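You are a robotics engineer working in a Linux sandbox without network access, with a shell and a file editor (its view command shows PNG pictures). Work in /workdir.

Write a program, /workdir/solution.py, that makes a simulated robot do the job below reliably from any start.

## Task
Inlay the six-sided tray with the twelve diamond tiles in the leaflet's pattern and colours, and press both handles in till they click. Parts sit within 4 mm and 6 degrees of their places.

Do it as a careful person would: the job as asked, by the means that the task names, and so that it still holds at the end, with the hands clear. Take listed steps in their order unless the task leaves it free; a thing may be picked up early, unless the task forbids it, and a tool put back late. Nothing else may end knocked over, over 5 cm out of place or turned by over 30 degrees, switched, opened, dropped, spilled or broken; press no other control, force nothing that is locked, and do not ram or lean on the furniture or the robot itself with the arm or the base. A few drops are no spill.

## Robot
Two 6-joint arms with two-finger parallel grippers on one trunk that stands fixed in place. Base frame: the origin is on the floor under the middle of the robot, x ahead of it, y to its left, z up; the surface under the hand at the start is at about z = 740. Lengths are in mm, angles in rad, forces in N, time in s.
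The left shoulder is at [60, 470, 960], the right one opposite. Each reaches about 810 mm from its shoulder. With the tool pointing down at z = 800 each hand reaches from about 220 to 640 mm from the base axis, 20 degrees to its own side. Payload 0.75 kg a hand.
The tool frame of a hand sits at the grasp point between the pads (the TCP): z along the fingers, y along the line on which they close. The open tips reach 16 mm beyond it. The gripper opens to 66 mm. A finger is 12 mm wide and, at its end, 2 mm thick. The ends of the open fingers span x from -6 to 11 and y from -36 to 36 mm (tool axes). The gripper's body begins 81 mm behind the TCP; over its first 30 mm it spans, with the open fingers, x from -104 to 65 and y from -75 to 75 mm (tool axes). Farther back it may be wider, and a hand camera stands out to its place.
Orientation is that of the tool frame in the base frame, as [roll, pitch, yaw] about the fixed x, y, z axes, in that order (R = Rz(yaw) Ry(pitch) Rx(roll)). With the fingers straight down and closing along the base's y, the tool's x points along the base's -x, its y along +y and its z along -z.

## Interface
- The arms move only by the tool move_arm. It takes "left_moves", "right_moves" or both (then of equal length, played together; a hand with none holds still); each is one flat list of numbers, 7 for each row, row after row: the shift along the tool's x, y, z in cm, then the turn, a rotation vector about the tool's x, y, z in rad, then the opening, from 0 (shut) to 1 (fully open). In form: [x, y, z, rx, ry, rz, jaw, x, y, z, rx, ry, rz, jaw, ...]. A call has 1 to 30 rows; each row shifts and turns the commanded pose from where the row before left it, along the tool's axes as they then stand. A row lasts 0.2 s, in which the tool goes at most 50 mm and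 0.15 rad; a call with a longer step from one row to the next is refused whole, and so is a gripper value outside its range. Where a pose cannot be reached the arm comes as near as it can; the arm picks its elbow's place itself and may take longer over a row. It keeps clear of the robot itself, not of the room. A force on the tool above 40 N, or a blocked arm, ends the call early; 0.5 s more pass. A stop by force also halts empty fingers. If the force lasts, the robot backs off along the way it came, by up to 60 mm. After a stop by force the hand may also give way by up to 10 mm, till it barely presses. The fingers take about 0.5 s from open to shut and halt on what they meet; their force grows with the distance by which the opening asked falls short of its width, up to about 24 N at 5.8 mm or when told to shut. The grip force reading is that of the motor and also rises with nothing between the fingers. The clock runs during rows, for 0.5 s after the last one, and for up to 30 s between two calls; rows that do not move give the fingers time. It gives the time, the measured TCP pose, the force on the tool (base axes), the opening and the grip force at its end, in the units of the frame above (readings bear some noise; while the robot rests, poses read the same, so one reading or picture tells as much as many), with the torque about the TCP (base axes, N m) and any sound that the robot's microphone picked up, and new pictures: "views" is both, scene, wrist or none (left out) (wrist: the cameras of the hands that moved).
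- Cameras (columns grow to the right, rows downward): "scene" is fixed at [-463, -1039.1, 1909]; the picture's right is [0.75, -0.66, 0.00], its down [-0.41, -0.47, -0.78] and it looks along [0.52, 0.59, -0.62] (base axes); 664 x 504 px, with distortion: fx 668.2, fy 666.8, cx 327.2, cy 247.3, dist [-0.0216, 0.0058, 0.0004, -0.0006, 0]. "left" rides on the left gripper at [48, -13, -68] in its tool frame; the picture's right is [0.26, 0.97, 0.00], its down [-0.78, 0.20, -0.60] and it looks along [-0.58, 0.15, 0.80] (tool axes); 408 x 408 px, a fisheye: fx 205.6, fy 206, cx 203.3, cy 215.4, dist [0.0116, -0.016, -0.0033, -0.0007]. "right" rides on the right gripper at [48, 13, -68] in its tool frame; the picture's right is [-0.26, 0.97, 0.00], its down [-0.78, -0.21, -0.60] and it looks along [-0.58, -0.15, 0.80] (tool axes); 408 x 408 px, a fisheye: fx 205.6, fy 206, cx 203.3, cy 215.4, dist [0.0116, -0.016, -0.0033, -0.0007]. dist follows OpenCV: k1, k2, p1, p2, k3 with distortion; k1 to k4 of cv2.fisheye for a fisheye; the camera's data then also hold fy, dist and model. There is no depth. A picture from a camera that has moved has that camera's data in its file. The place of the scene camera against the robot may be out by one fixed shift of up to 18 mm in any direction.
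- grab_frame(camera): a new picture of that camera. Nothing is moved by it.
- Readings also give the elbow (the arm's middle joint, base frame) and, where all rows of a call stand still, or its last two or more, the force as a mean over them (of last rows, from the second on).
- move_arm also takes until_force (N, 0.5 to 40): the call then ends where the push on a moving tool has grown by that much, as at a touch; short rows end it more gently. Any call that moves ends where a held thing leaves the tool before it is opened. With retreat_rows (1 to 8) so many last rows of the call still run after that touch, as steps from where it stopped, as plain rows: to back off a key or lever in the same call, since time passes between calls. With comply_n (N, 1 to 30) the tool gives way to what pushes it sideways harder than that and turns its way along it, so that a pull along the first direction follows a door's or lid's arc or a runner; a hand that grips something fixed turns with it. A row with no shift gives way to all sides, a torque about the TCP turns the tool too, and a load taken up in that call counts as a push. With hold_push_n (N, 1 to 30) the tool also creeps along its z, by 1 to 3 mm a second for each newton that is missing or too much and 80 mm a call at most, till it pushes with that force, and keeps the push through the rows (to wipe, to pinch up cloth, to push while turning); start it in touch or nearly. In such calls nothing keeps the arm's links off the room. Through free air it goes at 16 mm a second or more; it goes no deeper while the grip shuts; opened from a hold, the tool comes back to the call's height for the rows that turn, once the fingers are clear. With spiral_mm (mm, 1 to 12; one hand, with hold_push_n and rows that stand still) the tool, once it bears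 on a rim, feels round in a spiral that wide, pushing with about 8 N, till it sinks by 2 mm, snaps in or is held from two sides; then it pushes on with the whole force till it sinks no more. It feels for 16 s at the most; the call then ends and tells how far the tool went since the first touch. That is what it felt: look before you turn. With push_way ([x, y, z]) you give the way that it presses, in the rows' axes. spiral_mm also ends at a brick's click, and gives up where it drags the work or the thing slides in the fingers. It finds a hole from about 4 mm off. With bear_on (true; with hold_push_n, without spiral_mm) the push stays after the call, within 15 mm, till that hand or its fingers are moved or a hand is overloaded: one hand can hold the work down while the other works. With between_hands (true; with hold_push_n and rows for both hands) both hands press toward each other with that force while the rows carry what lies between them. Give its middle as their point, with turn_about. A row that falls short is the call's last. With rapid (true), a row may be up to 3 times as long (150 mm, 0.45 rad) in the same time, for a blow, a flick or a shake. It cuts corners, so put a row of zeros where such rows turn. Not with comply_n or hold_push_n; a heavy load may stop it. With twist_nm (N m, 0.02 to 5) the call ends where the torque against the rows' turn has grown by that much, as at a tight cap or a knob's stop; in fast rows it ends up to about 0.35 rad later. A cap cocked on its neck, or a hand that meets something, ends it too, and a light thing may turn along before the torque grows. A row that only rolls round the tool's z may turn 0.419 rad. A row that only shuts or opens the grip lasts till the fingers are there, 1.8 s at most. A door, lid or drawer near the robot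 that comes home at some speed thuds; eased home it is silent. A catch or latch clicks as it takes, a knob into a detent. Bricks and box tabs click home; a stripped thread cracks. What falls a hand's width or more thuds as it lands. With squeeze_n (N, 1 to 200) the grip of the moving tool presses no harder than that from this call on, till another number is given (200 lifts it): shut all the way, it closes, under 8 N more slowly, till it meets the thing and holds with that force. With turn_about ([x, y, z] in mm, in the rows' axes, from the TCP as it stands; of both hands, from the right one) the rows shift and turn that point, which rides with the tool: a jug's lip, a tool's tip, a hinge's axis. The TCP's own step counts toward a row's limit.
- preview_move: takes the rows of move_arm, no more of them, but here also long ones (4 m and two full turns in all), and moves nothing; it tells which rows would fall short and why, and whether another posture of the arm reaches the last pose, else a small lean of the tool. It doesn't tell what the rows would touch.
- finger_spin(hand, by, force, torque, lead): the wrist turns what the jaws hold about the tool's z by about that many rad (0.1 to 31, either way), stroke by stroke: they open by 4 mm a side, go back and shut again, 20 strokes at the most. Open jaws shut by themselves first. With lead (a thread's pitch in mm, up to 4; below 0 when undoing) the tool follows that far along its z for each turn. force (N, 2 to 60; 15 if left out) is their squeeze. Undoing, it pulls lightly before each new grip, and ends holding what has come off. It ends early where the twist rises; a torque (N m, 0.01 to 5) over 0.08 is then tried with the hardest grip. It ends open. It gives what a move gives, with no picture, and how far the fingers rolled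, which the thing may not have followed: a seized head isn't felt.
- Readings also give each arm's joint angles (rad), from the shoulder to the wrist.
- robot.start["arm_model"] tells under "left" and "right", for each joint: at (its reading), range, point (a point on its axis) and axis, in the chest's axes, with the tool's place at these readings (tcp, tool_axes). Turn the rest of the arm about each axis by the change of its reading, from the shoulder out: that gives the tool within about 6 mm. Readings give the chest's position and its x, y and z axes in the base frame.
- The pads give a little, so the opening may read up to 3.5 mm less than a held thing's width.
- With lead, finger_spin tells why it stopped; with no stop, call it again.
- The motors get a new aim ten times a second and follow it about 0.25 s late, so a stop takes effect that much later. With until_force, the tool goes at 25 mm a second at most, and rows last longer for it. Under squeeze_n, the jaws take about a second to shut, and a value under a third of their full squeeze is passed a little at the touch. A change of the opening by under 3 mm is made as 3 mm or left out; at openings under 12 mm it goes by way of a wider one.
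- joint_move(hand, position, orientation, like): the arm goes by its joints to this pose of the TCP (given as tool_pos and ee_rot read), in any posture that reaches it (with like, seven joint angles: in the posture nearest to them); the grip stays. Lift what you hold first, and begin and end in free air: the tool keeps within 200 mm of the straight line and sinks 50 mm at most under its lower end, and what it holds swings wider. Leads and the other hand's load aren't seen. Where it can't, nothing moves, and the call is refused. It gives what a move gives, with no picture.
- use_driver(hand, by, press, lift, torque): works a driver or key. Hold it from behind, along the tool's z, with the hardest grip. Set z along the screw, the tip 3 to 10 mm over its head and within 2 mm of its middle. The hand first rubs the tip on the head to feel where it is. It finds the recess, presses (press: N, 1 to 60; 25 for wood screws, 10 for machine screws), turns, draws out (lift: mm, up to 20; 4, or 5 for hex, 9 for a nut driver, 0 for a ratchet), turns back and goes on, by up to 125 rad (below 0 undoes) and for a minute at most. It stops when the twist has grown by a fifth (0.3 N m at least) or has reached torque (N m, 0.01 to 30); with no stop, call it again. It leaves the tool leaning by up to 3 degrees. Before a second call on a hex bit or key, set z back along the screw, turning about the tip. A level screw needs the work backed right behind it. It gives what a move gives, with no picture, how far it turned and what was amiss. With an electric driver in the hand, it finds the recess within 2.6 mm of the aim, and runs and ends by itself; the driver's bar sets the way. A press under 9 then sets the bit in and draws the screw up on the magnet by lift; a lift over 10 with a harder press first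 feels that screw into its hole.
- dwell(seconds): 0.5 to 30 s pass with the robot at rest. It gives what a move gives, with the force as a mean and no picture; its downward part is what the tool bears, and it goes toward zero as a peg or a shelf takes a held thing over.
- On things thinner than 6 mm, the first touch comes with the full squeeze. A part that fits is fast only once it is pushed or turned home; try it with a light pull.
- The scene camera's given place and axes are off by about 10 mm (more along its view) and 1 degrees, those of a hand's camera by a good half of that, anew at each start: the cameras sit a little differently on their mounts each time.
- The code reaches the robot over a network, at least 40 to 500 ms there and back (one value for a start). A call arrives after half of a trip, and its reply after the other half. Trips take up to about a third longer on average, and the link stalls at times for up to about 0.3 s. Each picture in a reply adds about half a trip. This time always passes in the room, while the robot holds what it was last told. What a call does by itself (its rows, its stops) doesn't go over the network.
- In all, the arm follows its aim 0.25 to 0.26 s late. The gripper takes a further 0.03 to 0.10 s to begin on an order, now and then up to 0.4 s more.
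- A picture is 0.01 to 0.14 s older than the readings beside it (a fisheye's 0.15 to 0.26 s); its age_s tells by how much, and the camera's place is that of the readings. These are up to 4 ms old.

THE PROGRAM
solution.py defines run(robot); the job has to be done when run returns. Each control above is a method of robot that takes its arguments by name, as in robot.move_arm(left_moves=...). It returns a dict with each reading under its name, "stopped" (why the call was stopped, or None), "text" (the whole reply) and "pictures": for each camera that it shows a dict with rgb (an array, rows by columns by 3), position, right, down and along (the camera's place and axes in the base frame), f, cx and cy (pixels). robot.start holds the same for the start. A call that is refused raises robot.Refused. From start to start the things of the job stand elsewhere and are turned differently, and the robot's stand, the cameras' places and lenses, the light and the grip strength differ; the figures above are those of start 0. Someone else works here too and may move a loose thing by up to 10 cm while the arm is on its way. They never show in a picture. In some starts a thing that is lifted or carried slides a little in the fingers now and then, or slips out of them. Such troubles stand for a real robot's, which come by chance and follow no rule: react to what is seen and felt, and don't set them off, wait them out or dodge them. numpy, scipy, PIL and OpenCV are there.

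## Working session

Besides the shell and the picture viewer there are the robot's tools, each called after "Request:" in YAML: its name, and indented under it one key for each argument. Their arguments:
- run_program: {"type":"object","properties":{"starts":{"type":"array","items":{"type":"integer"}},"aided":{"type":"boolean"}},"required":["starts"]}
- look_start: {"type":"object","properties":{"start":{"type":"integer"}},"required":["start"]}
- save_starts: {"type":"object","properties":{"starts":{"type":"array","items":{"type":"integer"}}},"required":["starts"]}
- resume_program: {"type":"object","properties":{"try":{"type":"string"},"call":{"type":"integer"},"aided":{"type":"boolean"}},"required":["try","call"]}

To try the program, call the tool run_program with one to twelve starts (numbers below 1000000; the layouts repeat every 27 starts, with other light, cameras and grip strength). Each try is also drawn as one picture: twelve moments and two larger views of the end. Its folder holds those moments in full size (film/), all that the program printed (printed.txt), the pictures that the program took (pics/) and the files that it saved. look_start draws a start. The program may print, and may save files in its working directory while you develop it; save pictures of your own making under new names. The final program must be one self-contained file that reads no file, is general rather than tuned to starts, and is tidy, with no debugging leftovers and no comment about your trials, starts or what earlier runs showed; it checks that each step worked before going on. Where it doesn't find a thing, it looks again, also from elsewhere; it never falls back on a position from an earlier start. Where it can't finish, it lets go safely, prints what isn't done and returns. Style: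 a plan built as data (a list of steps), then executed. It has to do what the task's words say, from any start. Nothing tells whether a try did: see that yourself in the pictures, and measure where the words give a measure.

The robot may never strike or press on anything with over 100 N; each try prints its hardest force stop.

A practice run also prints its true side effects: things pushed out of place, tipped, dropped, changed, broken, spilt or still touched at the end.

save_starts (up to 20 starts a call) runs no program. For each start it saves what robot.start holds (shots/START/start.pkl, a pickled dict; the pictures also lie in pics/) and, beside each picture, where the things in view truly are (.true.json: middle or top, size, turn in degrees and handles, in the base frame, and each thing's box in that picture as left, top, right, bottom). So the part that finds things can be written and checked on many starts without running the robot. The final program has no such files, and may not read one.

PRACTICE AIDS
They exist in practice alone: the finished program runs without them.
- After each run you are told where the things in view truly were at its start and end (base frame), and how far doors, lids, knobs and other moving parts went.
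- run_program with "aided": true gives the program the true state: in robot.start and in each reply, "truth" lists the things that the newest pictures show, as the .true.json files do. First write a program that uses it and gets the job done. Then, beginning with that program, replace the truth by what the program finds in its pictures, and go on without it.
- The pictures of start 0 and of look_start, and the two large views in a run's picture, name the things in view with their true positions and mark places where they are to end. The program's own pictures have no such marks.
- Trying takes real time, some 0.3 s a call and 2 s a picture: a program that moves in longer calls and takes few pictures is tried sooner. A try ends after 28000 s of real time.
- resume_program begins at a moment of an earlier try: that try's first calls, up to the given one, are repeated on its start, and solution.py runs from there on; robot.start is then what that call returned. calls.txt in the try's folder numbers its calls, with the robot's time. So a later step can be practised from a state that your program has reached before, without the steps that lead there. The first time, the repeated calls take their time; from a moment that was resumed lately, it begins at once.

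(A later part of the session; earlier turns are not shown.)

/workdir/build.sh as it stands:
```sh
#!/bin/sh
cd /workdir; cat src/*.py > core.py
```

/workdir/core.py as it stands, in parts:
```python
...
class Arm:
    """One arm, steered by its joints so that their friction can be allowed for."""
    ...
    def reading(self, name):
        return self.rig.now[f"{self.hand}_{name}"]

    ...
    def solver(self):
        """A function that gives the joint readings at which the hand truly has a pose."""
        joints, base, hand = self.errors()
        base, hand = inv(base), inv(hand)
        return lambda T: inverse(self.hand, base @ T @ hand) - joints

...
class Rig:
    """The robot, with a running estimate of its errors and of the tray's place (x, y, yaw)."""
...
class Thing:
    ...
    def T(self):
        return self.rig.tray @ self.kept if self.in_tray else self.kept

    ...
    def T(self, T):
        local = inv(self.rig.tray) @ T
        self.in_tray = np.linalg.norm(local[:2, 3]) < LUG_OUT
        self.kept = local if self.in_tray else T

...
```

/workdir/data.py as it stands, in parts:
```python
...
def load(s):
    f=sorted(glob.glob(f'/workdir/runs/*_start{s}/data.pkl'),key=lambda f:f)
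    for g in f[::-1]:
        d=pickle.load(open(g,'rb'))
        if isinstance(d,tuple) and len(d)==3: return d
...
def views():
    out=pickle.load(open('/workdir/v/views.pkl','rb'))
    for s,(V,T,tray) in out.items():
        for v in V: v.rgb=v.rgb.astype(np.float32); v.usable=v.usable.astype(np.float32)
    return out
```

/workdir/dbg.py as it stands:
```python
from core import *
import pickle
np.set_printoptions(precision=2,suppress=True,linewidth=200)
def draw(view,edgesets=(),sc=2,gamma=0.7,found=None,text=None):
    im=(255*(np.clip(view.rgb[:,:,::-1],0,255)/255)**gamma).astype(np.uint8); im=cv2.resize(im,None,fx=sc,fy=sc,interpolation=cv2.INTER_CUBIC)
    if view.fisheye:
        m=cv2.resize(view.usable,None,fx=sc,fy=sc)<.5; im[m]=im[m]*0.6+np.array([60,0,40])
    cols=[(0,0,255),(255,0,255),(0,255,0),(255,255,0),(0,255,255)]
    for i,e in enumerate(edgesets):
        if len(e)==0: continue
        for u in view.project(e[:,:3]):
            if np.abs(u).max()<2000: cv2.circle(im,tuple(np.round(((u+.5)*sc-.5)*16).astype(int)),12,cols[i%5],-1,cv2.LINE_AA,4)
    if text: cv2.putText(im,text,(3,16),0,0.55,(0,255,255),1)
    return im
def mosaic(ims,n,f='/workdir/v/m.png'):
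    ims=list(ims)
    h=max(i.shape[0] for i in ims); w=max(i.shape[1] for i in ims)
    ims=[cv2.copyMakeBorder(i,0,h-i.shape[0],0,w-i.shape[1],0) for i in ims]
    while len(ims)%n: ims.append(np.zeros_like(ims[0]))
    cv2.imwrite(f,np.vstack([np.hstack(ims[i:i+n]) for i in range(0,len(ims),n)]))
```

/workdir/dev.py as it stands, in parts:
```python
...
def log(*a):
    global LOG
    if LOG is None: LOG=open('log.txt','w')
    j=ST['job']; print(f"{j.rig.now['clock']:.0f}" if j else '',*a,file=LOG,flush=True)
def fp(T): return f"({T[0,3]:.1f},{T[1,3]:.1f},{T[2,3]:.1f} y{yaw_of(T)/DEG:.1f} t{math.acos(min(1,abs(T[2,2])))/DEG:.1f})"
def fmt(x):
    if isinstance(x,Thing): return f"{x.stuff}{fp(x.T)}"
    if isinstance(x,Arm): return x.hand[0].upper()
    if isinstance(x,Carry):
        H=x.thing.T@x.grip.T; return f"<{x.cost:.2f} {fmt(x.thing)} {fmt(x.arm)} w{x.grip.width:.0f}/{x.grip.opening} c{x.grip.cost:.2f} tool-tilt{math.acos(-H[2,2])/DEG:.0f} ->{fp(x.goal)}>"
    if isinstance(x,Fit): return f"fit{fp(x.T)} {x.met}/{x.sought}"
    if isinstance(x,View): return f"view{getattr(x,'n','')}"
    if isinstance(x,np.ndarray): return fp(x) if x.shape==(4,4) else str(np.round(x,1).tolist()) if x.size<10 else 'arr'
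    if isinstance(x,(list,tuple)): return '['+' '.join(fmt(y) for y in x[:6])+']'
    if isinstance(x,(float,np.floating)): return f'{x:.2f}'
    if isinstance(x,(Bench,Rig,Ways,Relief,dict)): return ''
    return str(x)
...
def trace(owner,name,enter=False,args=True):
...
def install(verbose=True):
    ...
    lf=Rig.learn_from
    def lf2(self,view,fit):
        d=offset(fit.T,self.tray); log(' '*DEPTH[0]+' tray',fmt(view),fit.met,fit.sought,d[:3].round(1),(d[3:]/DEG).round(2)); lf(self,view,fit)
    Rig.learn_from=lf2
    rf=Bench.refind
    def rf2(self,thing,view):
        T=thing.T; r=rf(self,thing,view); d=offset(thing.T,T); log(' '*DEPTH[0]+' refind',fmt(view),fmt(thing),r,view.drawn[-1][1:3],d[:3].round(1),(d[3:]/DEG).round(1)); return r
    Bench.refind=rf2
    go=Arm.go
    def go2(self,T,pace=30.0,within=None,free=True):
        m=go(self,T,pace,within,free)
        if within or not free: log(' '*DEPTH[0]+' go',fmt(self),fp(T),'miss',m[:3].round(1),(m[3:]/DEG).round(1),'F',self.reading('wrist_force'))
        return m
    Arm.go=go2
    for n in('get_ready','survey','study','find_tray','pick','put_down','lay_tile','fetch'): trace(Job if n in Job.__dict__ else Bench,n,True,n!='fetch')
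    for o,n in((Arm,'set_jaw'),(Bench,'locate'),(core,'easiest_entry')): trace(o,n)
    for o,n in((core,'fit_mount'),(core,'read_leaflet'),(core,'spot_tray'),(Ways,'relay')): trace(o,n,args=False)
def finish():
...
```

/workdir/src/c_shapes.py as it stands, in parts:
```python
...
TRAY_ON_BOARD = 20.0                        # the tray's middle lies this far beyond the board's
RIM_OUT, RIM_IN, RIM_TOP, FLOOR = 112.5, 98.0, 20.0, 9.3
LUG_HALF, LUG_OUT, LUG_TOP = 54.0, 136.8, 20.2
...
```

```bash
cd /workdir && f=runs/011_start20/log.txt; wc -l $f; head -120 $f | cut -c1-200; grep FINAL $f
```

```text
313 runs/011_start20/log.txt
0 > get_ready 
13  < fit_mount  = fit(-0.7,-0.6,-1.0 y0.3 t0.0) 301/306 
13  < spot_tray  = [(493.6,33.2,748.8 y-1.9 t1.2) 0.88] 
27  < fit_mount  = fit(-2.1,-1.2,7.6 y-0.0 t0.6) 292/306 
27  < spot_tray  = [(485.3,30.3,754.9 y3.6 t2.8) 0.77] 
27  > find_tray  R
32   < spot_tray  = [(493.5,28.2,753.6 y2.0 t1.9) 0.82] 
32    tray view6 457 470 [-2.  -8.6  1.3] [0.52 0.89 3.54]
32  < find_tray  = view6 
36   tray view7 233 238 [-3.5  1.4 -0.8] [0.   0.39 0.14]
36  > find_tray  L
46   < spot_tray  = [(496.9,34.5,749.9 y-2.5 t1.3) 0.86] 
46    tray view8 477 492 [-4.2  7.8 -4.7] [ 1.51 -0.63 -2.45]
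46  < find_tray  = view8 
50   tray view9 324 330 [-1.6 -1.  -1.5] [ 0.08  0.27 -0.05]
50  < read_leaflet  = [(787.4,-80.3,738.4 y3.5 t0.0)  0.58] 
50 {30: 'green', 90: 'cream', 150: 'blue'} (498.0,24.5,755.0 y0.2 t0.0)
50 > survey 
55   tray view10 132 149 [ 1.  -0.2 -0.5] [0.13 0.09 0.02]
64   tray view12 425 436 [0.3 1.  0.4] [ 0.07 -0.24  0.14]
73   tray view13 103 112 [-0.8  0.4 -0. ] [0.04 0.1  0.02]
82   tray view15 378 391 [-0.6  0.1  0.2] [-0.02 -0.02 -0.12]
82  > study  blue(478.7,24.4,755.0 y0.0 t0.0) [634.0, 445.4, 765.0] [view10 view11 view12 view13 view14 view15]
93   < locate  blue(478.7,24.4,755.0 y0.0 t0.0) [view16 view17 view11 view10] [636.0, 444.4, 765.0] = fit(635.7,445.2,766.1 y18.6 t1.1) 66/67 
93  < study  = True 
93  > study  green(478.7,24.4,755.0 y0.0 t0.0) [580.0, -400.6, 765.0] [view10 view11 view12 view13 view14 view15]
104   < locate  green(478.7,24.4,755.0 y0.0 t0.0) [view18 view19 view14 view13] [579.0, -401.6, 765.0] = fit(580.1,-404.1,769.7 y4.1 t2.8) 71/72 
104  < study  = True 
104  > study  brass(478.7,24.4,755.0 y0.0 t0.0) [625.0, -340.6, 765.0] [view10 view11 view12 view13 view14 view15]
111   < locate  brass(478.7,24.4,755.0 y0.0 t0.0) [view21 view20 view14 view13] [624.0, -272.6, 765.0] = fit(611.7,-308.1,800.4 y-88.0 t4.5) 84/133 
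111  < study  = True 
111  > study  brass(478.7,24.4,755.0 y0.0 t0.0) [694.0, 337.4, 765.0] [view10 view11 view12 view13 view14 view15]
121   < locate  brass(478.7,24.4,755.0 y0.0 t0.0) [view22 view23 view11 view10] [690.0, 303.4, 765.0] = fit(702.5,319.2,746.1 y-99.4 t88.7) 137/182 
121  < study  = True 
121 THING blue(337.1,-365.2,767.0 y79.6 t0.0)
121 THING blue(354.1,-208.3,767.0 y87.3 t0.0)
121 THING blue(441.5,256.3,767.0 y93.8 t0.0)
121 THING green(341.4,380.5,767.0 y6.8 t0.0)
121 THING green(524.3,421.3,767.0 y94.7 t0.0)
121 THING green(442.1,-208.1,767.0 y85.0 t0.0)
121 THING cream(353.2,257.0,767.0 y94.2 t0.0)
121 THING cream(450.9,377.0,767.0 y92.2 t0.0)
121 THING cream(563.5,-175.2,767.0 y89.8 t0.0)
121 THING cream(451.7,-328.5,767.0 y87.2 t0.0)
121 THING blue(635.7,445.2,766.1 y18.6 t1.1)
121 THING green(580.1,-404.1,769.7 y4.1 t2.8)
121 THING brass(611.7,-308.1,800.4 y-88.0 t4.5)
121 THING brass(702.5,319.2,746.1 y-99.4 t88.7)
121 > lay_tile  60
121  > fetch 
121   > pick  <0.52 blue(441.5,256.3,767.0 y93.8 t0.0) L w48/60 c0.07 tool-tilt15 ->(541.0,97.6,784.3 y-30.0 t0.0)>
129     refind view24 blue(440.0,257.2,767.4 y93.8 t0.7) True (72, 72) [-1.4  0.9  0.4] [-0.6 -0.2  0. ]
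133     refind view25 blue(440.4,257.3,767.4 y93.8 t0.5) True (72, 72) [ 0.4  0.1 -0.1] [ 0.1  0.  -0. ]
137     go L (438.5,253.7,778.2 y-116.1 t14.6) miss [ 0.7 -0.2  0.4] [-0.1  0.   0.1] F [-0.3, -0.9, -0.5]
138    < set_jaw L 0 = 46.60 
141   < pick  = True 
141  < fetch  = <0.52 blue(440.4,257.3,767.4 y93.8 t0.5) L w48/60 c0.07 tool-tilt15 ->(541.0,97.6,784.3 y-30.0 t0.0)> 
141  < easiest_entry 60 [] = [(41.5,71.7,21.3 y150.0 t0.0) 2.32] 
155   grip view26 shift(tool) [-1.3  0.8  0.4] turn [-1.6 -0.2  0.3] [(55, 57)] w 46.6
155   tray view26 156 182 [-0.4 -0.1  0.6] [-0.09  0.14 -0.11]
158   grip view27 shift(tool) [ 0.1  0.1 -0.3] turn [-0.   0.4 -0.1] [(55, 57)] w 46.6
158   tray view27 145 179 [-0.2 -0.1 -0. ] [-0.05 -0.1  -0.13]
160   go L (538.6,99.7,800.8 y120.5 t15.2) miss [-0.5 -0.   0.1] [ 0. -0. -0.] F [4.5, -4.2, -1.9]
162   go L (538.6,99.7,794.6 y120.5 t15.2) miss [-0.9 -0.1 -2.3] [ 0.1  0.2 -0.1] F [0.7, -1.4, 1.7]
163   go L (540.2,102.6,794.6 y120.5 t15.2) miss [-0.5  0.1 -1.8] [ 0.1  0.1 -0.1] F [-0.8, 0.4, 0.9]
165  < set_jaw L 55.60 = 55.80 
168  < set_jaw L 66.00 = 65.60 
170   tray view28 236 264 [-0.1  0.4  0.1] [-0.06  0.01 -0.05]
170   refind view28 blue(540.7,95.2,775.5 y-29.7 t0.2) True (72, 72) [-1.1 -3.9 -0.8] [ 0.2 -0.2  0.3]
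170 > lay_tile  -60
170  > fetch 
170   > pick  <0.73 green(442.1,-208.1,767.0 y85.0 t0.0) R w48/60 c0.13 tool-tilt20 ->(541.0,-48.7,784.3 y30.0 t0.0)>
182     tray view29 222 246 [-0.   0.5 -0.2] [-0.13 -0.13 -0.  ]
182     refind view29 green(441.1,-208.1,766.9 y84.9 t0.1) True (70, 72) [-1.   0.  -0.1] [-0.1  0.  -0.2]
185     tray view30 214 227 [-0.1  0.   0.1] [0.04 0.   0.  ]
185     refind view30 green(440.8,-208.1,766.9 y85.2 t0.2) True (72, 72) [-0.3 -0.  -0. ] [ 0.1 -0.2  0.3]
189     go R (443.1,-213.1,777.6 y-64.8 t19.9) miss [-0.2  0.5 -0.8] [ 0.1 -0.  -0. ] F [-0.9, -0.2, 0.5]
190    < set_jaw R 0 = 46.60 
193   < pick  = True 
193  < fetch  = <0.73 green(440.8,-208.1,766.9 y85.2 t0.2) R w48/60 c0.13 tool-tilt20 ->(541.0,-48.7,784.3 y30.0 t0.0)> 
193  < easiest_entry -60 [(42.0,70.6,20.5 y-29.7 t0.2)] = [(41.5,-71.7,21.3 y30.0 t0.0) 2.32] 
199   grip view31 shift(tool) [-0.8  0.1 -0. ] turn [0.3 0.  0.5] [(54, 56)] w 46.6
199   tray view31 159 190 [-0.2 -0.9  0.5] [ 0.1  -0.01  0.1 ]
202   grip view32 shift(tool) [ 0.8 -0.1 -0.6] turn [-0.4 -0.6 -0.1] [(52, 57)] w 46.6
202   tray view32 151 191 [-0.3  0.1  0.1] [ 0.07 -0.01  0.11]
212   go R (536.5,-52.4,802.1 y-119.8 t19.3) miss [-2.  -1.  -1.8] [-0.4  0.5  0.2] F [3.1, 3.5, -0.4]
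214   go R (536.5,-52.4,794.0 y-119.8 t19.3) miss [2.7 1.  3.4] [ 0.1 -0.6 -0. ] F [-1.8, -0.7, 0.7]
216   go R (538.0,-55.3,794.0 y-119.8 t19.3) miss [ 2.2 -1.5  1. ] [ 0.1 -0.3 -0.1] F [-1.6, -0.7, -0.9]
217  < set_jaw R 55.60 = 55.80 
221  < set_jaw R 66.00 = 65.60 
222   tray view33 202 241 [-0.1  0.   0.2] [ 0.14 -0.14  0.09]
222   refind view33 green(539.3,-48.5,775.4 y29.6 t0.4) True (72, 72) [-1.7  2.  -0.9] [-0.4  0.1 -0.3]
222 > lay_tile  180
222  > fetch 
222   > pick  <0.35 cream(450.9,377.0,767.0 y92.2 t0.0) L w48/60 c0.01 tool-tilt5 ->(413.5,24.3,784.3 y-90.1 t0.0)>
232     refind view34 cream(449.2,375.8,767.1 y91.8 t0.3) True (72, 72) [-1.8 -1.1  0.1] [-0.  -0.3 -0.3]
235     refind view35 cream(449.3,375.8,767.2 y92.1 t0.3) True (72, 72) [ 0.1 -0.1  0.1] [-0.3  0.2  0.2]
239     go L (450.0,374.6,777.9 y-58.0 t4.7) miss [ 1.1 -0.1  0.6] [ 0.1 -0.3 -0.4] F [-1.6, 0.3, 1.1]
241    < set_jaw L 0 = 46.60 
243   < pick  = True 
243  < fetch  = <0.35 cream(449.3,375.8,767.2 y92.1 t0.3) L w48/60 c0.01 tool-tilt5 ->(413.5,24.3,784.3 y-90.1 t0.0)> 
243  < easiest_entry 180 [(42.0,70.6,20.5 y-29.7 t0.2) (41.3,-72.5,20.4 y29.7 t0.4)] = [(-83.0,0.0,21.3 y90.0 t0.0) 2.22] 
258   grip view36 shift(tool) [-0.2  0.7  0.2] turn [-0.7 -0.5 -0.1] [(48, 57)] w 46.6
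258   tray view36 233 292 [ 0.9 -0.3  0.9] [-0.06 -0.01  0.  ]
262   grip view37 shift(tool) [ 0.1 -0.1 -0.2] turn [0.3 0.2 0. ] [(54, 57)] w 46.6
262   tray view37 206 247 [-0.1  0.2  0.1] [ 0.06 -0.04  0.04]
271   go L (414.8,24.4,800.9 y120.1 t4.7) miss [-1.1 -0.9 -0.1] [-0.1  0.2  0.2] F [2.2, -3.0, 0.0]
273   go L (414.8,24.4,793.5 y120.1 t4.7) miss [ 0.3 -0.7 -1. ] [-0.2  0.2  0.3] F [0.2, 0.0, 0.4]
275   go L (411.7,24.4,793.5 y120.1 t4.7) miss [-1.2 -1.5  1.1] [ 0.   0.3 -0.1] F [4.7, -5.2, -2.2]
277  < set_jaw L 55.60 = 55.80 
280  < set_jaw L 66.00 = 65.60 
281   tray view38 281 340 [-0.2  0.1  0.3] [ 0.01  0.02 -0.1 ]
281   refind view38 cream(414.6,24.7,775.3 y-90.6 t0.6) True (72, 72) [ 2.6  0.7 -1. ] [-0.3  0.5 -0.5]
281 > lay_tile  0
281  > fetch 
281   > pick  <1.52 cream(353.2,257.0,767.0 y94.2 t0.0) L w48/60 c0.41 tool-tilt35 ->(582.6,23.7,784.3 y-90.1 t0.0)>
293     refind view39 cream(352.2,256.5,767.1 y94.1 t0.1) True (72, 72) [-1.  -0.5  0.1] [ 0.1 -0.1 -0.1]
296     refind view40 cream(352.2,256.1,767.2 y94.1 t0.0) True (72, 72) [ 0.  -0.4  0. ] [-0.  0.  0.]
300     go L (357.4,248.5,776.6 y-55.9 t35.0) miss [-0.5  0.3 -0.5] [0.2 0.1 0.1] F [-1.9, 0.7, 0.0]
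302    < set_jaw L 0 = 46.60 
742 FINAL 150 blue out,side,z [ 1.  -0.8  6.9] [ 0.3  0.7 -1.2]
742 FINAL -120 blue out,side,z [-2.5 -0.3  2.4] [-1.  -0.2 -0.4]
742 FINAL 60 blue out,side,z [-2.3 -1.  -0.8] [ 0.2 -0.2  0.3]
742 FINAL 30 green out,side,z [-2.5 -1.9  0.1] [ 1.6 -0.2 -1.6]
742 FINAL 120 green out,side,z [-0.4 -0.5 -1.1] [0.  0.4 0.2]
742 FINAL -60 green out,side,z [-1.  -0.5 -0.9] [-0.4  0.1 -0.3]
742 FINAL 0 cream out,side,z [-1.4 -0.4 -0.4] [-0.3  0.2 -1.8]
742 FINAL 180 cream out,side,z [-1.  -0.7 -1. ] [-0.3  0.5 -0.5]
742 FINAL -90 cream out,side,z [-0.6 -0.8 -0.8] [-0.1 -0.2 -0.5]
742 FINAL 90 cream out,side,z [-0.6  0.9 -1.9] [ 0.2 -0.5 -0.2]
742 FINAL -30 blue out,side,z [ 0.3  0.4 -1.2] [0.6 0.1 0.3]
742 FINAL -150 green out,side,z [ 0.9 -0.2  1.1] [-3.3 -1.1 -1. ]
```

View /workdir/runs/011_start20/film.png

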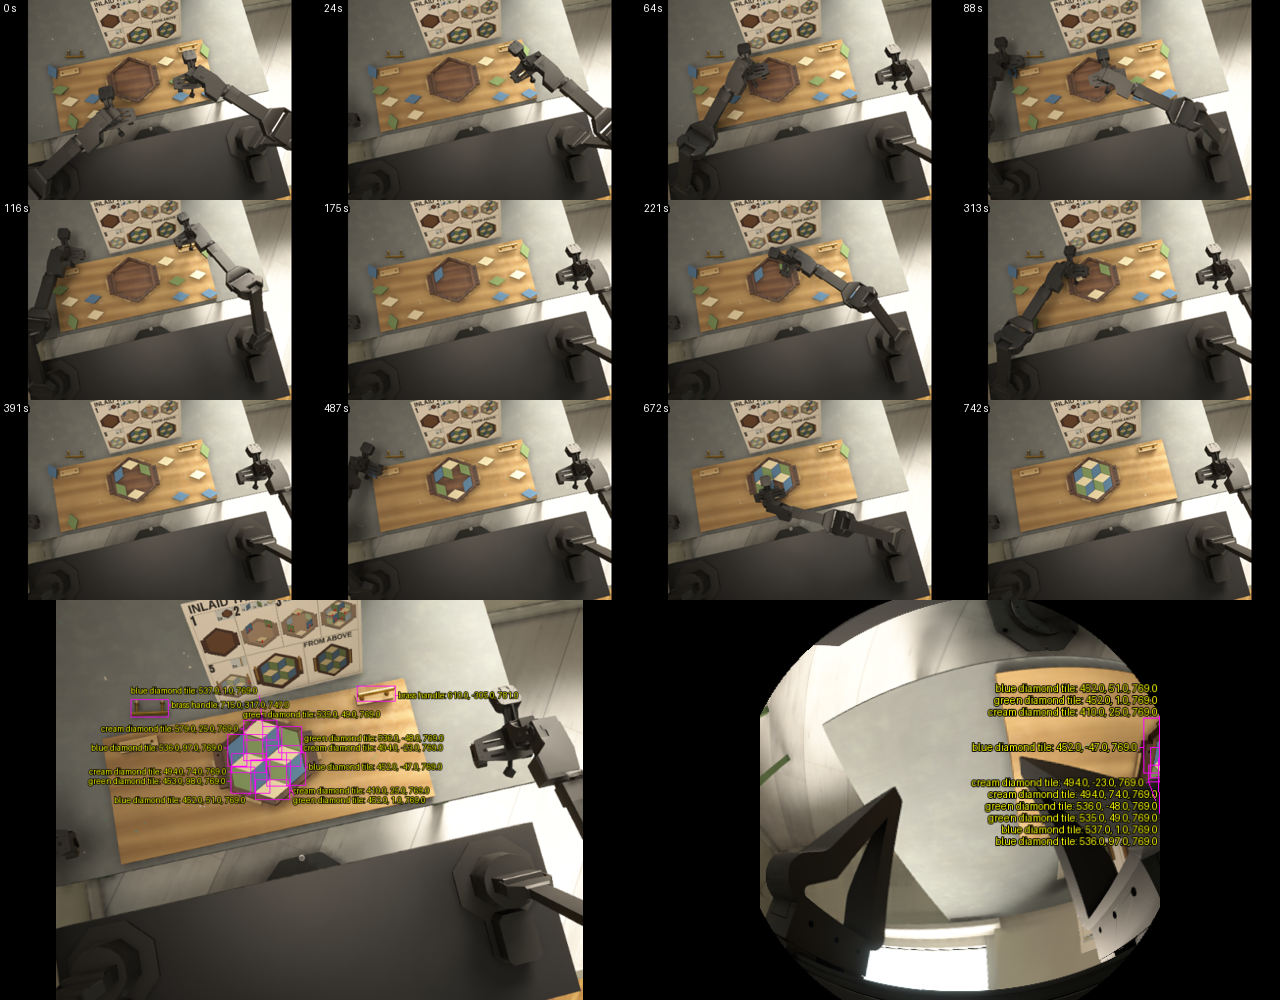

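```bash
cd /workdir && f=runs/011_start20/log.txt; sed -n 121,301p $f | grep -v -e set_jaw -e fetch -e '< pick' | cut -c1-150 | sed 's/  */ /g' | awk '/lay_tile/{print;next} /easiest/{sub(/\[.*\] =/,"=")} {print}' | tail -95
```

```text
419 tray view52 63 112 [ 0.1 -0.1 0.1] [ 0. -0.01 -0.03]
424 go R (453.1,-48.7,802.2 y-179.8 t9.5) miss [-0.2 -0.4 0.8] [-0.2 0.1 -0. ] F [0.3, 0.7, -1.0]
426 go R (453.1,-48.7,794.5 y-179.8 t9.5) miss [ 0.2 0.2 -0.4] [ 0.1 -0.1 -0.1] F [-2.5, -3.7, 1.0]
427 go R (452.3,-50.1,794.5 y-179.8 t9.5) miss [-1.1 -0.7 -1. ] [ 0.2 0.1 -0.2] F [3.4, 4.1, -1.4]
434 refind view53 blue(457.0,-47.0,778.7 y149.5 t1.0) True (72, 72) [1.8 3.7 2.4] [-1. -0.2 -0.4]
434 > lay_tile 30
434 > pick <1.04 green(341.4,380.5,767.0 y6.8 t0.0) L w48/60 c0.23 tool-tilt20 ->(540.8,48.1,784.3 y-150.1 t0.0)>
438 refind view54 green(342.8,378.6,765.9 y7.1 t0.6) True (72, 72) [ 1.4 -1.9 -1.1] [ 0.1 -0.6 0.3]
441 refind view55 green(343.1,378.9,766.4 y7.2 t0.4) True (72, 72) [0.3 0.2 0.6] [-0.2 0.2 0.1]
445 go L (348.1,376.8,777.1 y157.2 t19.6) miss [-0.8 -0.6 0.5] [-0. 0.2 -0.1] F [1.0, -0.4, 1.8]
450 < easiest_entry 30 [(-41.3,-70.9,23.7 y149.6 t1.0) (42.0,70.6,20.5 y-29.7 t0.2) (-41.6,73.1,20.2 y30.2 t0.4) (41.3,-72.5,20.4 y29.7 t0.4) (83.1,-
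463 grip view56 shift(tool) [ 0.5 1.2 -0.5] turn [0.2 0.7 0. ] [(58, 59)] w 46.6
463 tray view56 218 279 [-1.2 -0.1 -0.1] [-0.02 0.12 -0.06]
466 grip view57 shift(tool) [ 0.7 0.1 -0.6] turn [ 1.6 -0.7 1.1] [(58, 59)] w 46.6
466 tray view57 186 216 [-0.1 0.1 0.4] [0.01 0.03 0.05]
470 go L (531.4,46.2,799.5 y1.2 t19.9) miss [-0. 0.3 0.8] [ 0.3 0.2 -0. ] F [4.5, -5.3, -1.8]
472 go L (531.4,46.2,794.9 y1.2 t19.9) miss [-0.5 -0. -0.8] [-0.2 -0.1 -0.2] F [-4.4, 4.3, 0.1]
474 go L (535.7,49.6,794.9 y1.2 t19.9) miss [ 1.5 0.6 -0.3] [-0. 0. 0.] F [4.4, -4.7, -2.4]
480 tray view58 248 306 [-0.1 0.1 -0.1] [-0.01 0.01 0.03]
480 refind view58 green(539.4,45.4,776.4 y-151.7 t1.6) True (72, 72) [-2.6 -3.7 0.1] [ 1.6 -0.2 -1.6]
480 > lay_tile -30
480 > pick <1.17 blue(635.7,445.2,766.1 y18.6 t1.1) L w48/60 c0.21 tool-tilt25 ->(540.5,-0.5,784.3 y-30.1 t0.0)>
491 refind view59 blue(636.5,444.7,766.3 y18.5 t0.6) True (72, 72) [ 0.8 -0.5 0.2] [ 0.3 -0.6 -0.1]
494 refind view60 blue(636.2,445.2,766.6 y18.3 t0.2) True (72, 72) [-0.2 0.5 0.3] [ 0.5 0.3 -0.2]
498 go L (629.6,446.6,777.0 y168.3 t24.8) miss [-0.4 1.1 -0.5] [-0. 0.1 0.3] F [-2.1, -0.6, 1.2]
503 < easiest_entry -30 [(-41.3,-70.9,23.7 y149.6 t1.0) (42.0,70.6,20.5 y-29.7 t0.2) (41.1,21.5,21.4 y-151.6 t1.6) (-41.6,73.1,20.2 y30.2 t0.4) (41.3
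508 grip view61 shift(tool) [1.4 0.1 4.9] turn [ 0.4 4.6 -0.3] [(26, 58), (53, 59)] w 46.6
508 tray view61 96 133 [-0.1 0.6 0.3] [ 0.09 0.19 -0.09]
513 grip view62 shift(tool) [-0.1 -0. 0. ] turn [-0.2 0.2 0. ] [(57, 59)] w 46.6
513 tray view62 82 121 [-0.1 -0.1 0.1] [-0.05 0.08 -0.05]
523 go L (536.5,5.1,806.5 y119.6 t30.0) miss [-1.6 0. -2.5] [ 0.2 0.3 -0.3] F [-0.7, 1.4, 0.4]
525 go L (536.5,5.1,793.6 y119.6 t30.0) miss [-0.3 -1.3 1.1] [-0.4 -0. -0.4] F [0.0, 1.2, 2.0]
527 go L (537.8,5.6,793.6 y119.6 t30.0) miss [ 0.8 -0.5 0.7] [-0.3 -0.1 -0.2] F [-4.9, 4.6, 1.3]
533 tray view63 135 205 [ 0.1 -0. -0. ] [ 0.03 0.01 -0.1 ]
533 refind view63 blue(541.0,-0.4,775.1 y-29.8 t0.6) True (36, 36) [-0.9 0.9 -1.2] [0.6 0.1 0.3]
533 > lay_tile 90
533 > pick <1.47 cream(451.7,-328.5,767.0 y87.2 t0.0) R w48/60 c0.41 tool-tilt35 ->(498.5,72.8,784.3 y-90.1 t0.0)>
549 refind view64 cream(451.1,-328.5,767.1 y87.0 t0.3) True (72, 72) [-0.6 0. 0.1] [-0.2 0.1 -0.2]
552 refind view65 cream(450.3,-329.8,766.9 y87.0 t0.2) True (65, 72) [-0.8 -1.3 -0.2] [ 0.4 -0.1 0. ]
556 go R (455.3,-322.1,776.4 y57.1 t34.8) miss [0.9 0.8 0.4] [0.2 0.1 0.2] F [-0.8, -0.3, 0.7]
560 < easiest_entry 90 [(-41.3,-70.9,23.7 y149.6 t1.0) (42.0,70.6,20.5 y-29.7 t0.2) (41.1,21.5,21.4 y-151.6 t1.6) (-41.6,73.1,20.2 y30.2 t0.4) (41.3,
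571 grip view66 shift(tool) [ 0.5 -0.2 -0.7] turn [-0.6 -0. 0.9] [(46, 55)] w 46.6
571 tray view66 103 173 [-1.1 0.3 0.4] [-0.11 -0.02 0. ]
575 grip view67 shift(tool) [ 0.6 -0.1 -0.6] turn [ 0.5 -0.4 -0.9] [(44, 54)] w 46.6
575 tray view67 93 150 [ 0. -0.1 0.2] [-0. -0.07 -0.07]
584 go R (494.5,65.7,799.2 y-120.5 t34.6) miss [0.6 1. 1.3] [ 0.3 -0.2 0.1] F [2.2, 1.3, -0.2]
586 go R (494.5,65.7,793.3 y-120.5 t34.6) miss [0.5 0.2 0.7] [ 0.1 -0.1 0.1] F [-4.8, -5.2, 0.8]
588 go R (495.2,68.6,793.3 y-120.5 t34.6) miss [-0.3 -0. -1.2] [ 0.4 0.1 -0.3] F [-4.7, -5.2, 0.5]
595 tray view68 153 259 [-0.2 0. -0.1] [-0.03 0.05 -0.04]
595 refind view68 cream(497.6,72.1,774.4 y-90.2 t0.5) True (68, 68) [-0.9 -2.2 -1.9] [ 0.2 -0.5 -0.2]
595 > lay_tile -90
595 > pick <0.66 cream(563.5,-175.2,767.0 y89.8 t0.0) R w48/60 c0.07 tool-tilt15 ->(498.4,-24.9,784.3 y89.9 t0.0)>
600 tray view69 75 102 [-1.2 -0.2 0.5] [0.04 0.18 0.06]
600 refind view69 cream(563.8,-174.7,767.2 y89.6 t0.2) True (72, 72) [0.4 0.6 0.2] [-0.2 0. -0.2]
604 refind view70 cream(563.9,-174.4,767.1 y89.5 t0.6) True (72, 72) [ 0.1 0.3 -0.1] [ 0.1 -0.6 -0.1]
608 go R (561.7,-177.9,777.9 y-120.4 t15.2) miss [-0. -0.2 0.1] [-0.3 -0.1 0.3] F [0.2, 1.0, 0.5]
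612 < easiest_entry -90 [(-41.3,-70.9,23.7 y149.6 t1.0) (42.0,70.6,20.5 y-29.7 t0.2) (41.1,21.5,21.4 y-151.6 t1.6) (-41.6,73.1,20.2 y30.2 t0.4) (41.3
616 grip view71 shift(tool) [ 0.3 -0.1 -0.7] turn [-0.5 0.8 0.4] [(44, 56)] w 46.6
616 tray view71 179 262 [-0.4 0.1 -0. ] [ 0.04 -0. -0.01]
619 grip view72 shift(tool) [ 0.4 -0.1 -0.1] turn [ 0.3 -0.7 -0.3] [(52, 56)] w 46.6
619 tray view72 120 193 [ 0. -0.1 0.1] [ 0.01 0.04 -0.03]
629 go R (496.9,-28.0,800.4 y-120.4 t15.4) miss [2.1 1.6 2.2] [ 0.4 -0.4 -0.2] F [-1.0, -1.3, 1.1]
631 go R (496.9,-28.0,793.9 y-120.4 t15.4) miss [ 1.1 0.5 -0.1] [ 0.3 -0.2 -0.1] F [-3.3, -3.2, 0.8]
633 go R (496.4,-29.9,793.9 y-120.4 t15.4) miss [-1.4 -1.1 -3.6] [-0.2 0.3 -0.1] F [5.9, 5.2, -0.9]
639 tray view73 213 321 [-0.3 0.2 0.2] [ 0.01 -0.01 -0.05]
639 refind view73 cream(497.4,-24.3,775.5 y89.4 t0.2) True (54, 54) [-0.8 2.2 -0.8] [-0.1 -0.2 -0.5]
639 > lay_tile 150
639 > pick <1.61 blue(337.1,-365.2,767.0 y79.6 t0.0) R w48/60 c0.41 tool-tilt35 ->(456.1,48.3,784.3 y149.9 t0.0)>
650 refind view74 blue(335.3,-365.0,766.7 y79.2 t1.1) True (71, 72) [-1.8 0.2 -0.3] [ 0.2 1. -0.4]
653 refind view75 blue(335.2,-365.4,766.8 y79.0 t0.5) True (69, 72) [-0.1 -0.4 0.2] [-0.3 -0.5 -0.2]
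657 go R (332.3,-356.8,776.2 y109.3 t34.9) miss [-0.7 -0.2 0.3] [-0.1 0.1 -0.4] F [0.6, 0.5, 0.6]
661 < easiest_entry 150 [(-41.3,-70.9,23.7 y149.6 t1.0) (42.0,70.6,20.5 y-29.7 t0.2) (41.1,21.5,21.4 y-151.6 t1.6) (-41.6,73.1,20.2 y30.2 t0.4) (41.3
667 grip view76 shift(tool) [-1.1 -0.1 0.6] turn [-0.3 -0. 0.2] [(47, 53)] w 46.6
667 tray view76 169 252 [-0.4 -0.1 0.2] [ 0. 0.07 -0.16]
670 grip view77 shift(tool) [-0. -0. 0.2] turn [-0.2 -0.1 -0.4] [(44, 53)] w 46.6
670 tray view77 151 240 [-0. 0.2 -0.1] [0.06 0.01 0.06]
675 go R (446.1,49.4,800.0 y179.9 t35.0) miss [-0.4 0.2 -0.6] [ 0.2 0.2 -0.1] F [-1.5, -1.6, -0.5]
677 go R (446.1,49.4,793.3 y179.9 t35.0) miss [-0.6 -2. -1. ] [-0.5 0.3 -0.2] F [1.2, 1.3, 1.1]
683 tray view78 206 315 [-0. -0.4 0.3] [-0.05 0.01 -0.09]
683 refind view78 blue(455.5,49.4,783.2 y148.6 t0.8) True (70, 72) [0.9 0.4 6.9] [ 0.3 0.7 -1.2]
683 > lay_tile -150
683 > pick <0.55 green(580.1,-404.1,769.7 y4.1 t2.8) R w48/60 c0.07 tool-tilt13 ->(455.8,-0.5,784.3 y29.9 t0.0)>
691 refind view79 green(578.4,-402.5,768.2 y3.6 t1.5) True (67, 72) [-1.7 1.6 -1.6] [-0.9 -1.2 -0.5]
694 refind view80 green(578.6,-402.4,767.9 y3.1 t0.2) True (67, 72) [ 0.1 0.1 -0.3] [ 0.5 -1.4 -0.4]
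699 go R (575.1,-404.7,778.7 y-146.9 t15.0) miss [-1.1 0.2 -0.7] [-0.1 0.4 0.2] F [1.0, 0.1, 0.0]
703 < easiest_entry -150 [(-42.7,25.6,28.2 y148.8 t0.8) (-41.3,-70.9,23.7 y149.6 t1.0) (42.0,70.6,20.5 y-29.7 t0.2) (41.1,21.5,21.4 y-151.6 t1.6) (-4
712 grip view81 shift(tool) [-0.3 -0.5 0.2] turn [1. 0.5 0.1] [(53, 57)] w 46.6
712 tray view81 168 244 [-0.2 0. -0.2] [-0.06 0.11 -0.05]
716 grip view82 shift(tool) [ 0.4 -0.3 -0.1] turn [-0.8 -0.8 0.1] [(52, 58)] w 46.6
716 tray view82 124 192 [ 0. -0.1 0.2] [ 0.02 -0.01 -0.05]
726 go R (454.0,-1.8,801.9 y-120.3 t15.1) miss [-1.9 -1. -3.7] [ 0. 0.4 -0.2] F [0.0, 0.4, -1.0]
728 go R (454.0,-1.8,794.0 y-120.3 t15.1) miss [-0.6 -0.9 -0.9] [-0.3 0.3 -0. ] F [-0.1, -1.4, 2.9]
730 go R (452.6,-4.0,794.0 y-120.3 t15.1) miss [-1. -1.1 0.2] [-0.5 0.5 -0. ] F [4.7, 5.0, -1.4]
736 tray view83 164 268 [0.2 0.2 0.2] [ 0.03 -0.02 -0.04]
736 refind view83 green(454.9,-0.8,777.4 y28.8 t3.5) True (72, 72) [0.5 0.5 1.1] [-3.3 -1.1 -1. ]
```

```bash
cd /workdir && cat > show.py <<'E'
import sys,pickle,glob,cv2,numpy as np
from dbg import mosaic
def loadv(run):
    d=sorted(glob.glob(f'/workdir/runs/*{run}*'))[-1]; return pickle.load(open(d+'/views.pkl','rb'))
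def pic(v,sc=1.5,gamma=.75,dots=True):
    im=(255*(v['rgb'][:,:,::-1]/255.)**gamma).astype(np.uint8); im=cv2.resize(im,None,fx=sc,fy=sc,interpolation=cv2.INTER_CUBIC)
    best={}
    for uv,met,sought,kind in v['drawn']:
        key=kind if kind=='tray' else (kind,)+tuple((uv.mean(0)//40).astype(int)) if len(uv) else 0
        if key not in best or met>=best[key][1]: best[key]=(uv,met,sought,kind)
    for i,(uv,met,sought,kind) in enumerate(best.values()):
        for u in uv if dots else []: cv2.circle(im,tuple(np.round(((u+.5)*sc-.5)*16).astype(int)),11,(255,0,255) if kind=='tray' else (0,0,255),-1,cv2.LINE_AA,4)
    cv2.putText(im,f"{v['n']} {v['hand'][0]} "+' '.join(f'{b[1]}/{b[2]}' for b in best.values()),(3,16),0,0.5,(0,255,255),1)
    return im[:int(350*sc)]
if __name__=='__main__':
    V=loadv(sys.argv[1]); ns=[int(x) for x in sys.argv[2].split(',')]; sc=float(sys.argv[3]) if len(sys.argv)>3 else 1.25
    mosaic([pic(V[n],sc,dots=len(sys.argv)<5) for n in ns],min(len(ns),int(1640/408/sc)))
E
python - <<'E'
import sys; sys.path.insert(0,'/workdir')
from show import *
V=loadv('011_start20'); print(len(V))
mosaic([pic(V[n],1.3) for n in (len(V)-1,len(V)-2,len(V)-6,len(V)-7,32,33)],3)
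E
```

```text
84
```

View /workdir/v/m.png

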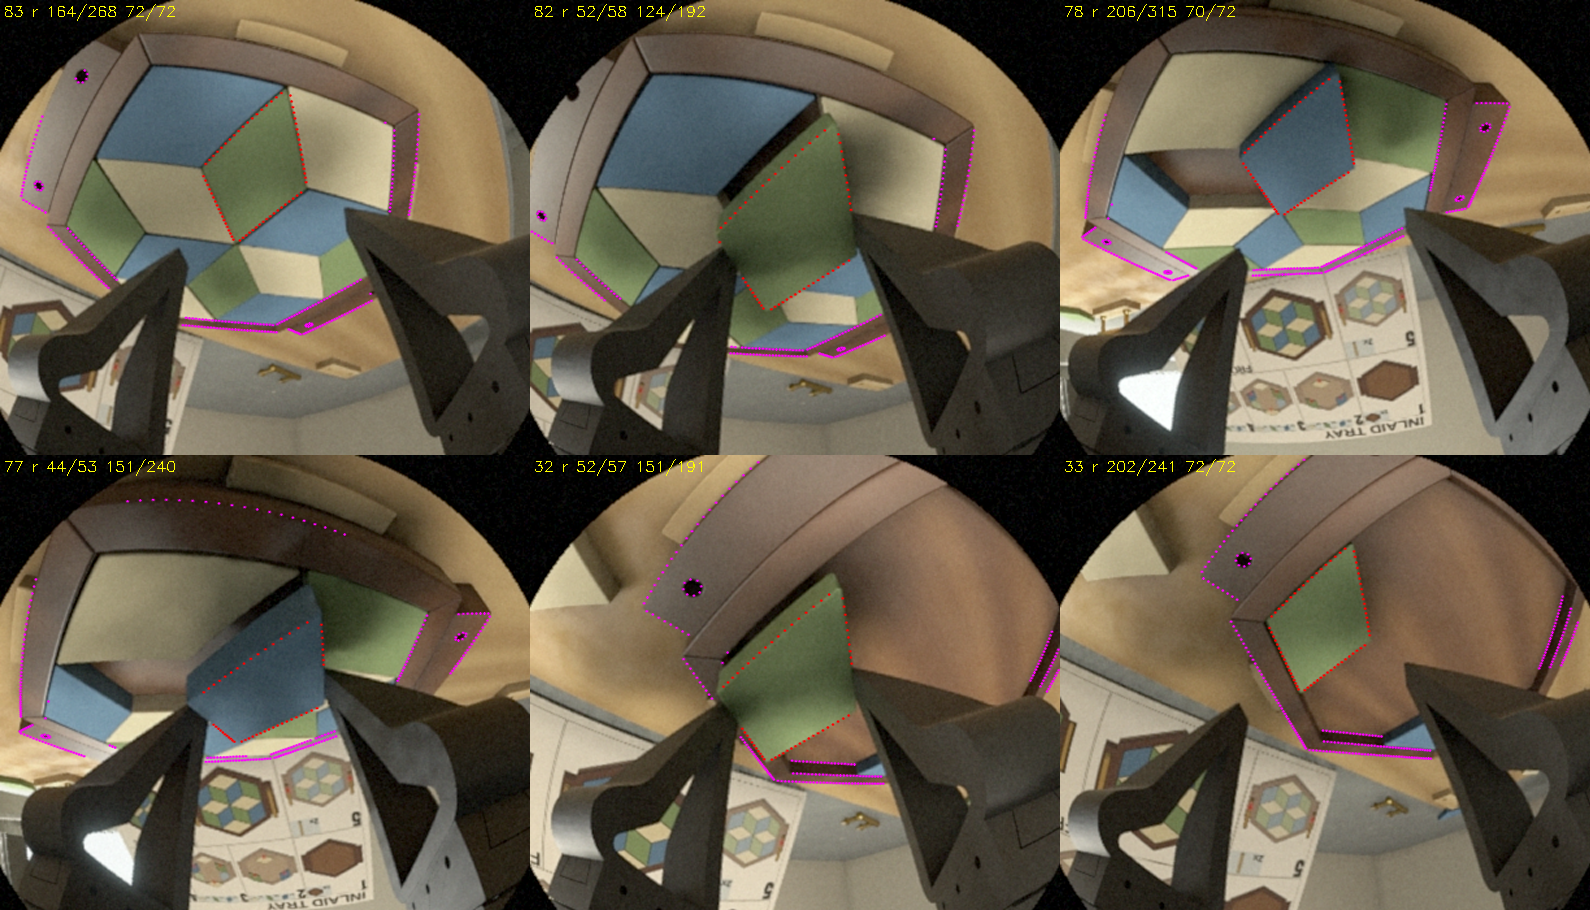

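```bash
cd /workdir && python - <<'E'
import sys; sys.path.insert(0,'/workdir')
from show import *
V=loadv('011_start20')
print([ (t['name'],t['size'],t['foot_top_z']) for t in V[83]['truth'] if 'tile' not in t['name']],[t for t in V[83]['truth'] if 'tile' in t['name']][0])
def crop(n,x,y,w,h,sc): return cv2.resize((255*(V[n]['rgb'][y:y+h,x:x+w,::-1]/255.)**.7).astype(np.uint8),None,fx=sc,fy=sc,interpolation=cv2.INTER_CUBIC)
mosaic([crop(82,50,30,260,190,3),crop(77,50,50,260,190,3)],2)
E
```

```text
[('brass handle', [14.0, 104.0, 46.0], [739.0, 754.0]), ('brass handle', [14.0, 104.0, 46.0], [758.0, 803.0]), ('six-sided tray', [273.0, 260.0, 20.0], [755.0, 775.0]), ('inlay carrying board', [860.0, 350.0, 27.0], [740.0, 767.0])] {'name': 'cream diamond tile', 'centre': [579.0, 25.0, 769.0], 'size': [96.0, 55.0, 12.0], 'yaw': 90.0, 'tilt': 0, 'foot_top_z': [763.0, 775.0]}
```

View /workdir/v/m.png

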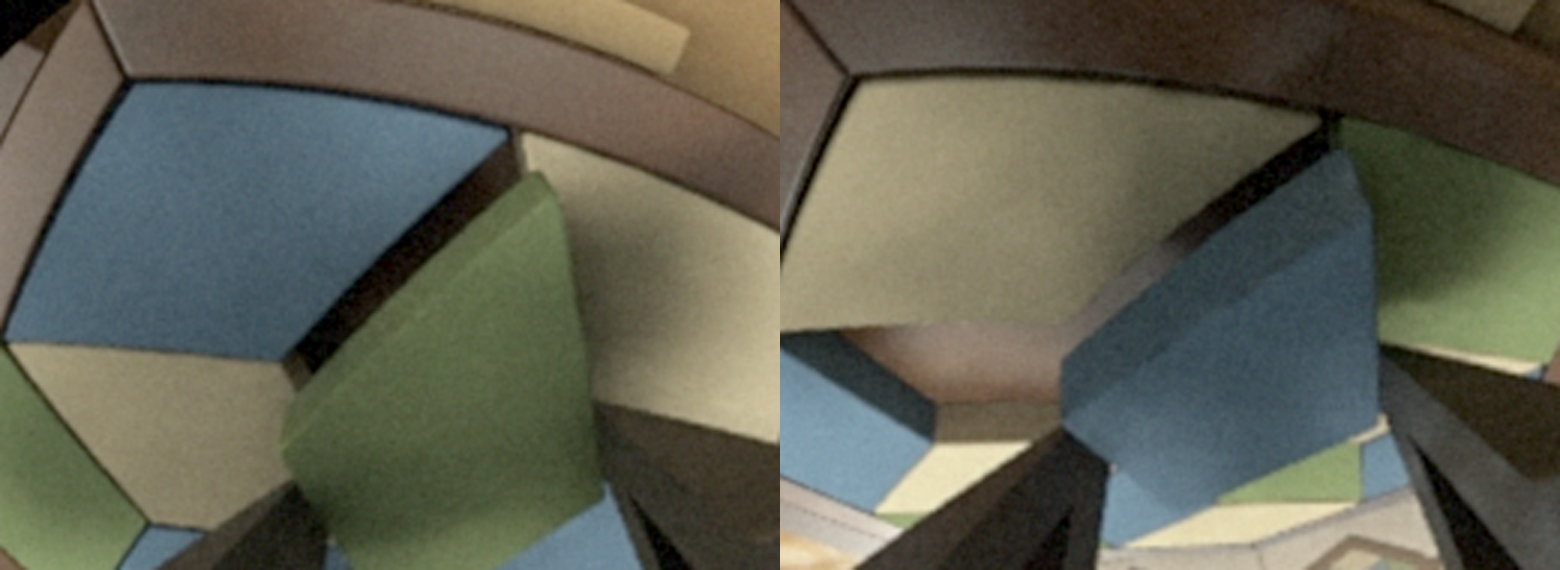

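```bash
cd /workdir && python - <<'E'
def sub(f,a,b):
    s=open(f).read(); assert s.count(a)==1,(f,a,s.count(a)); open(f,'w').write(s.replace(a,b))
sub('dev.py',"    go=Arm.go\n","""    mv=Rig.move
    def mv2(self,targets,*a,**k):
        pre={arm:(arm.q.copy(),arm.sent.copy(),arm.sag.copy(),arm.trail.copy(),arm.solver()(T) if T.ndim==2 else T) for arm,T in targets.items()}
        mv(self,targets,*a,**k)
        for arm,p in pre.items(): ST.setdefault('moves',[]).append(dict(hand=arm.hand,q0=p[0],sent0=p[1],sag=p[2],trail=p[3],goal=p[4],sent=arm.sent.copy(),q=arm.q.copy(),way=arm.way.copy(),load=arm.load is not None,args=a,F=arm.reading('wrist_force'),t=self.now['clock']))
    Rig.move=mv2
    go=Arm.go
""")
sub('dev.py',"    j=ST['job']\n    for t in j.things:","    pickle.dump(ST.get('moves'),open('moves.pkl','wb'))\n    j=ST['job']\n    for t in j.things:")
sub('dev.py',"if isinstance(x,(list,tuple)): return '['+' '.join(fmt(y) for y in x[:6])+']'","if isinstance(x,(list,tuple)): return '['+' '.join(fmt(y) for y in x[:6])+']'")
sub('dev.py',"for o,n in((Arm,'set_jaw'),(Bench,'locate'),(core,'easiest_entry')): trace(o,n)","for o,n in((Arm,'set_jaw'),): trace(o,n)")
sub('dev.py',"(Ways,'relay'))","(Ways,'relay'),(Bench,'locate'),(core,'easiest_entry'))")
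sub('src/c_shapes.py','112.5, 98.0, 20.0, 9.3','112.5, 97.7, 20.0, 8.0')
E
./build.sh
```

```text
(no output)
```

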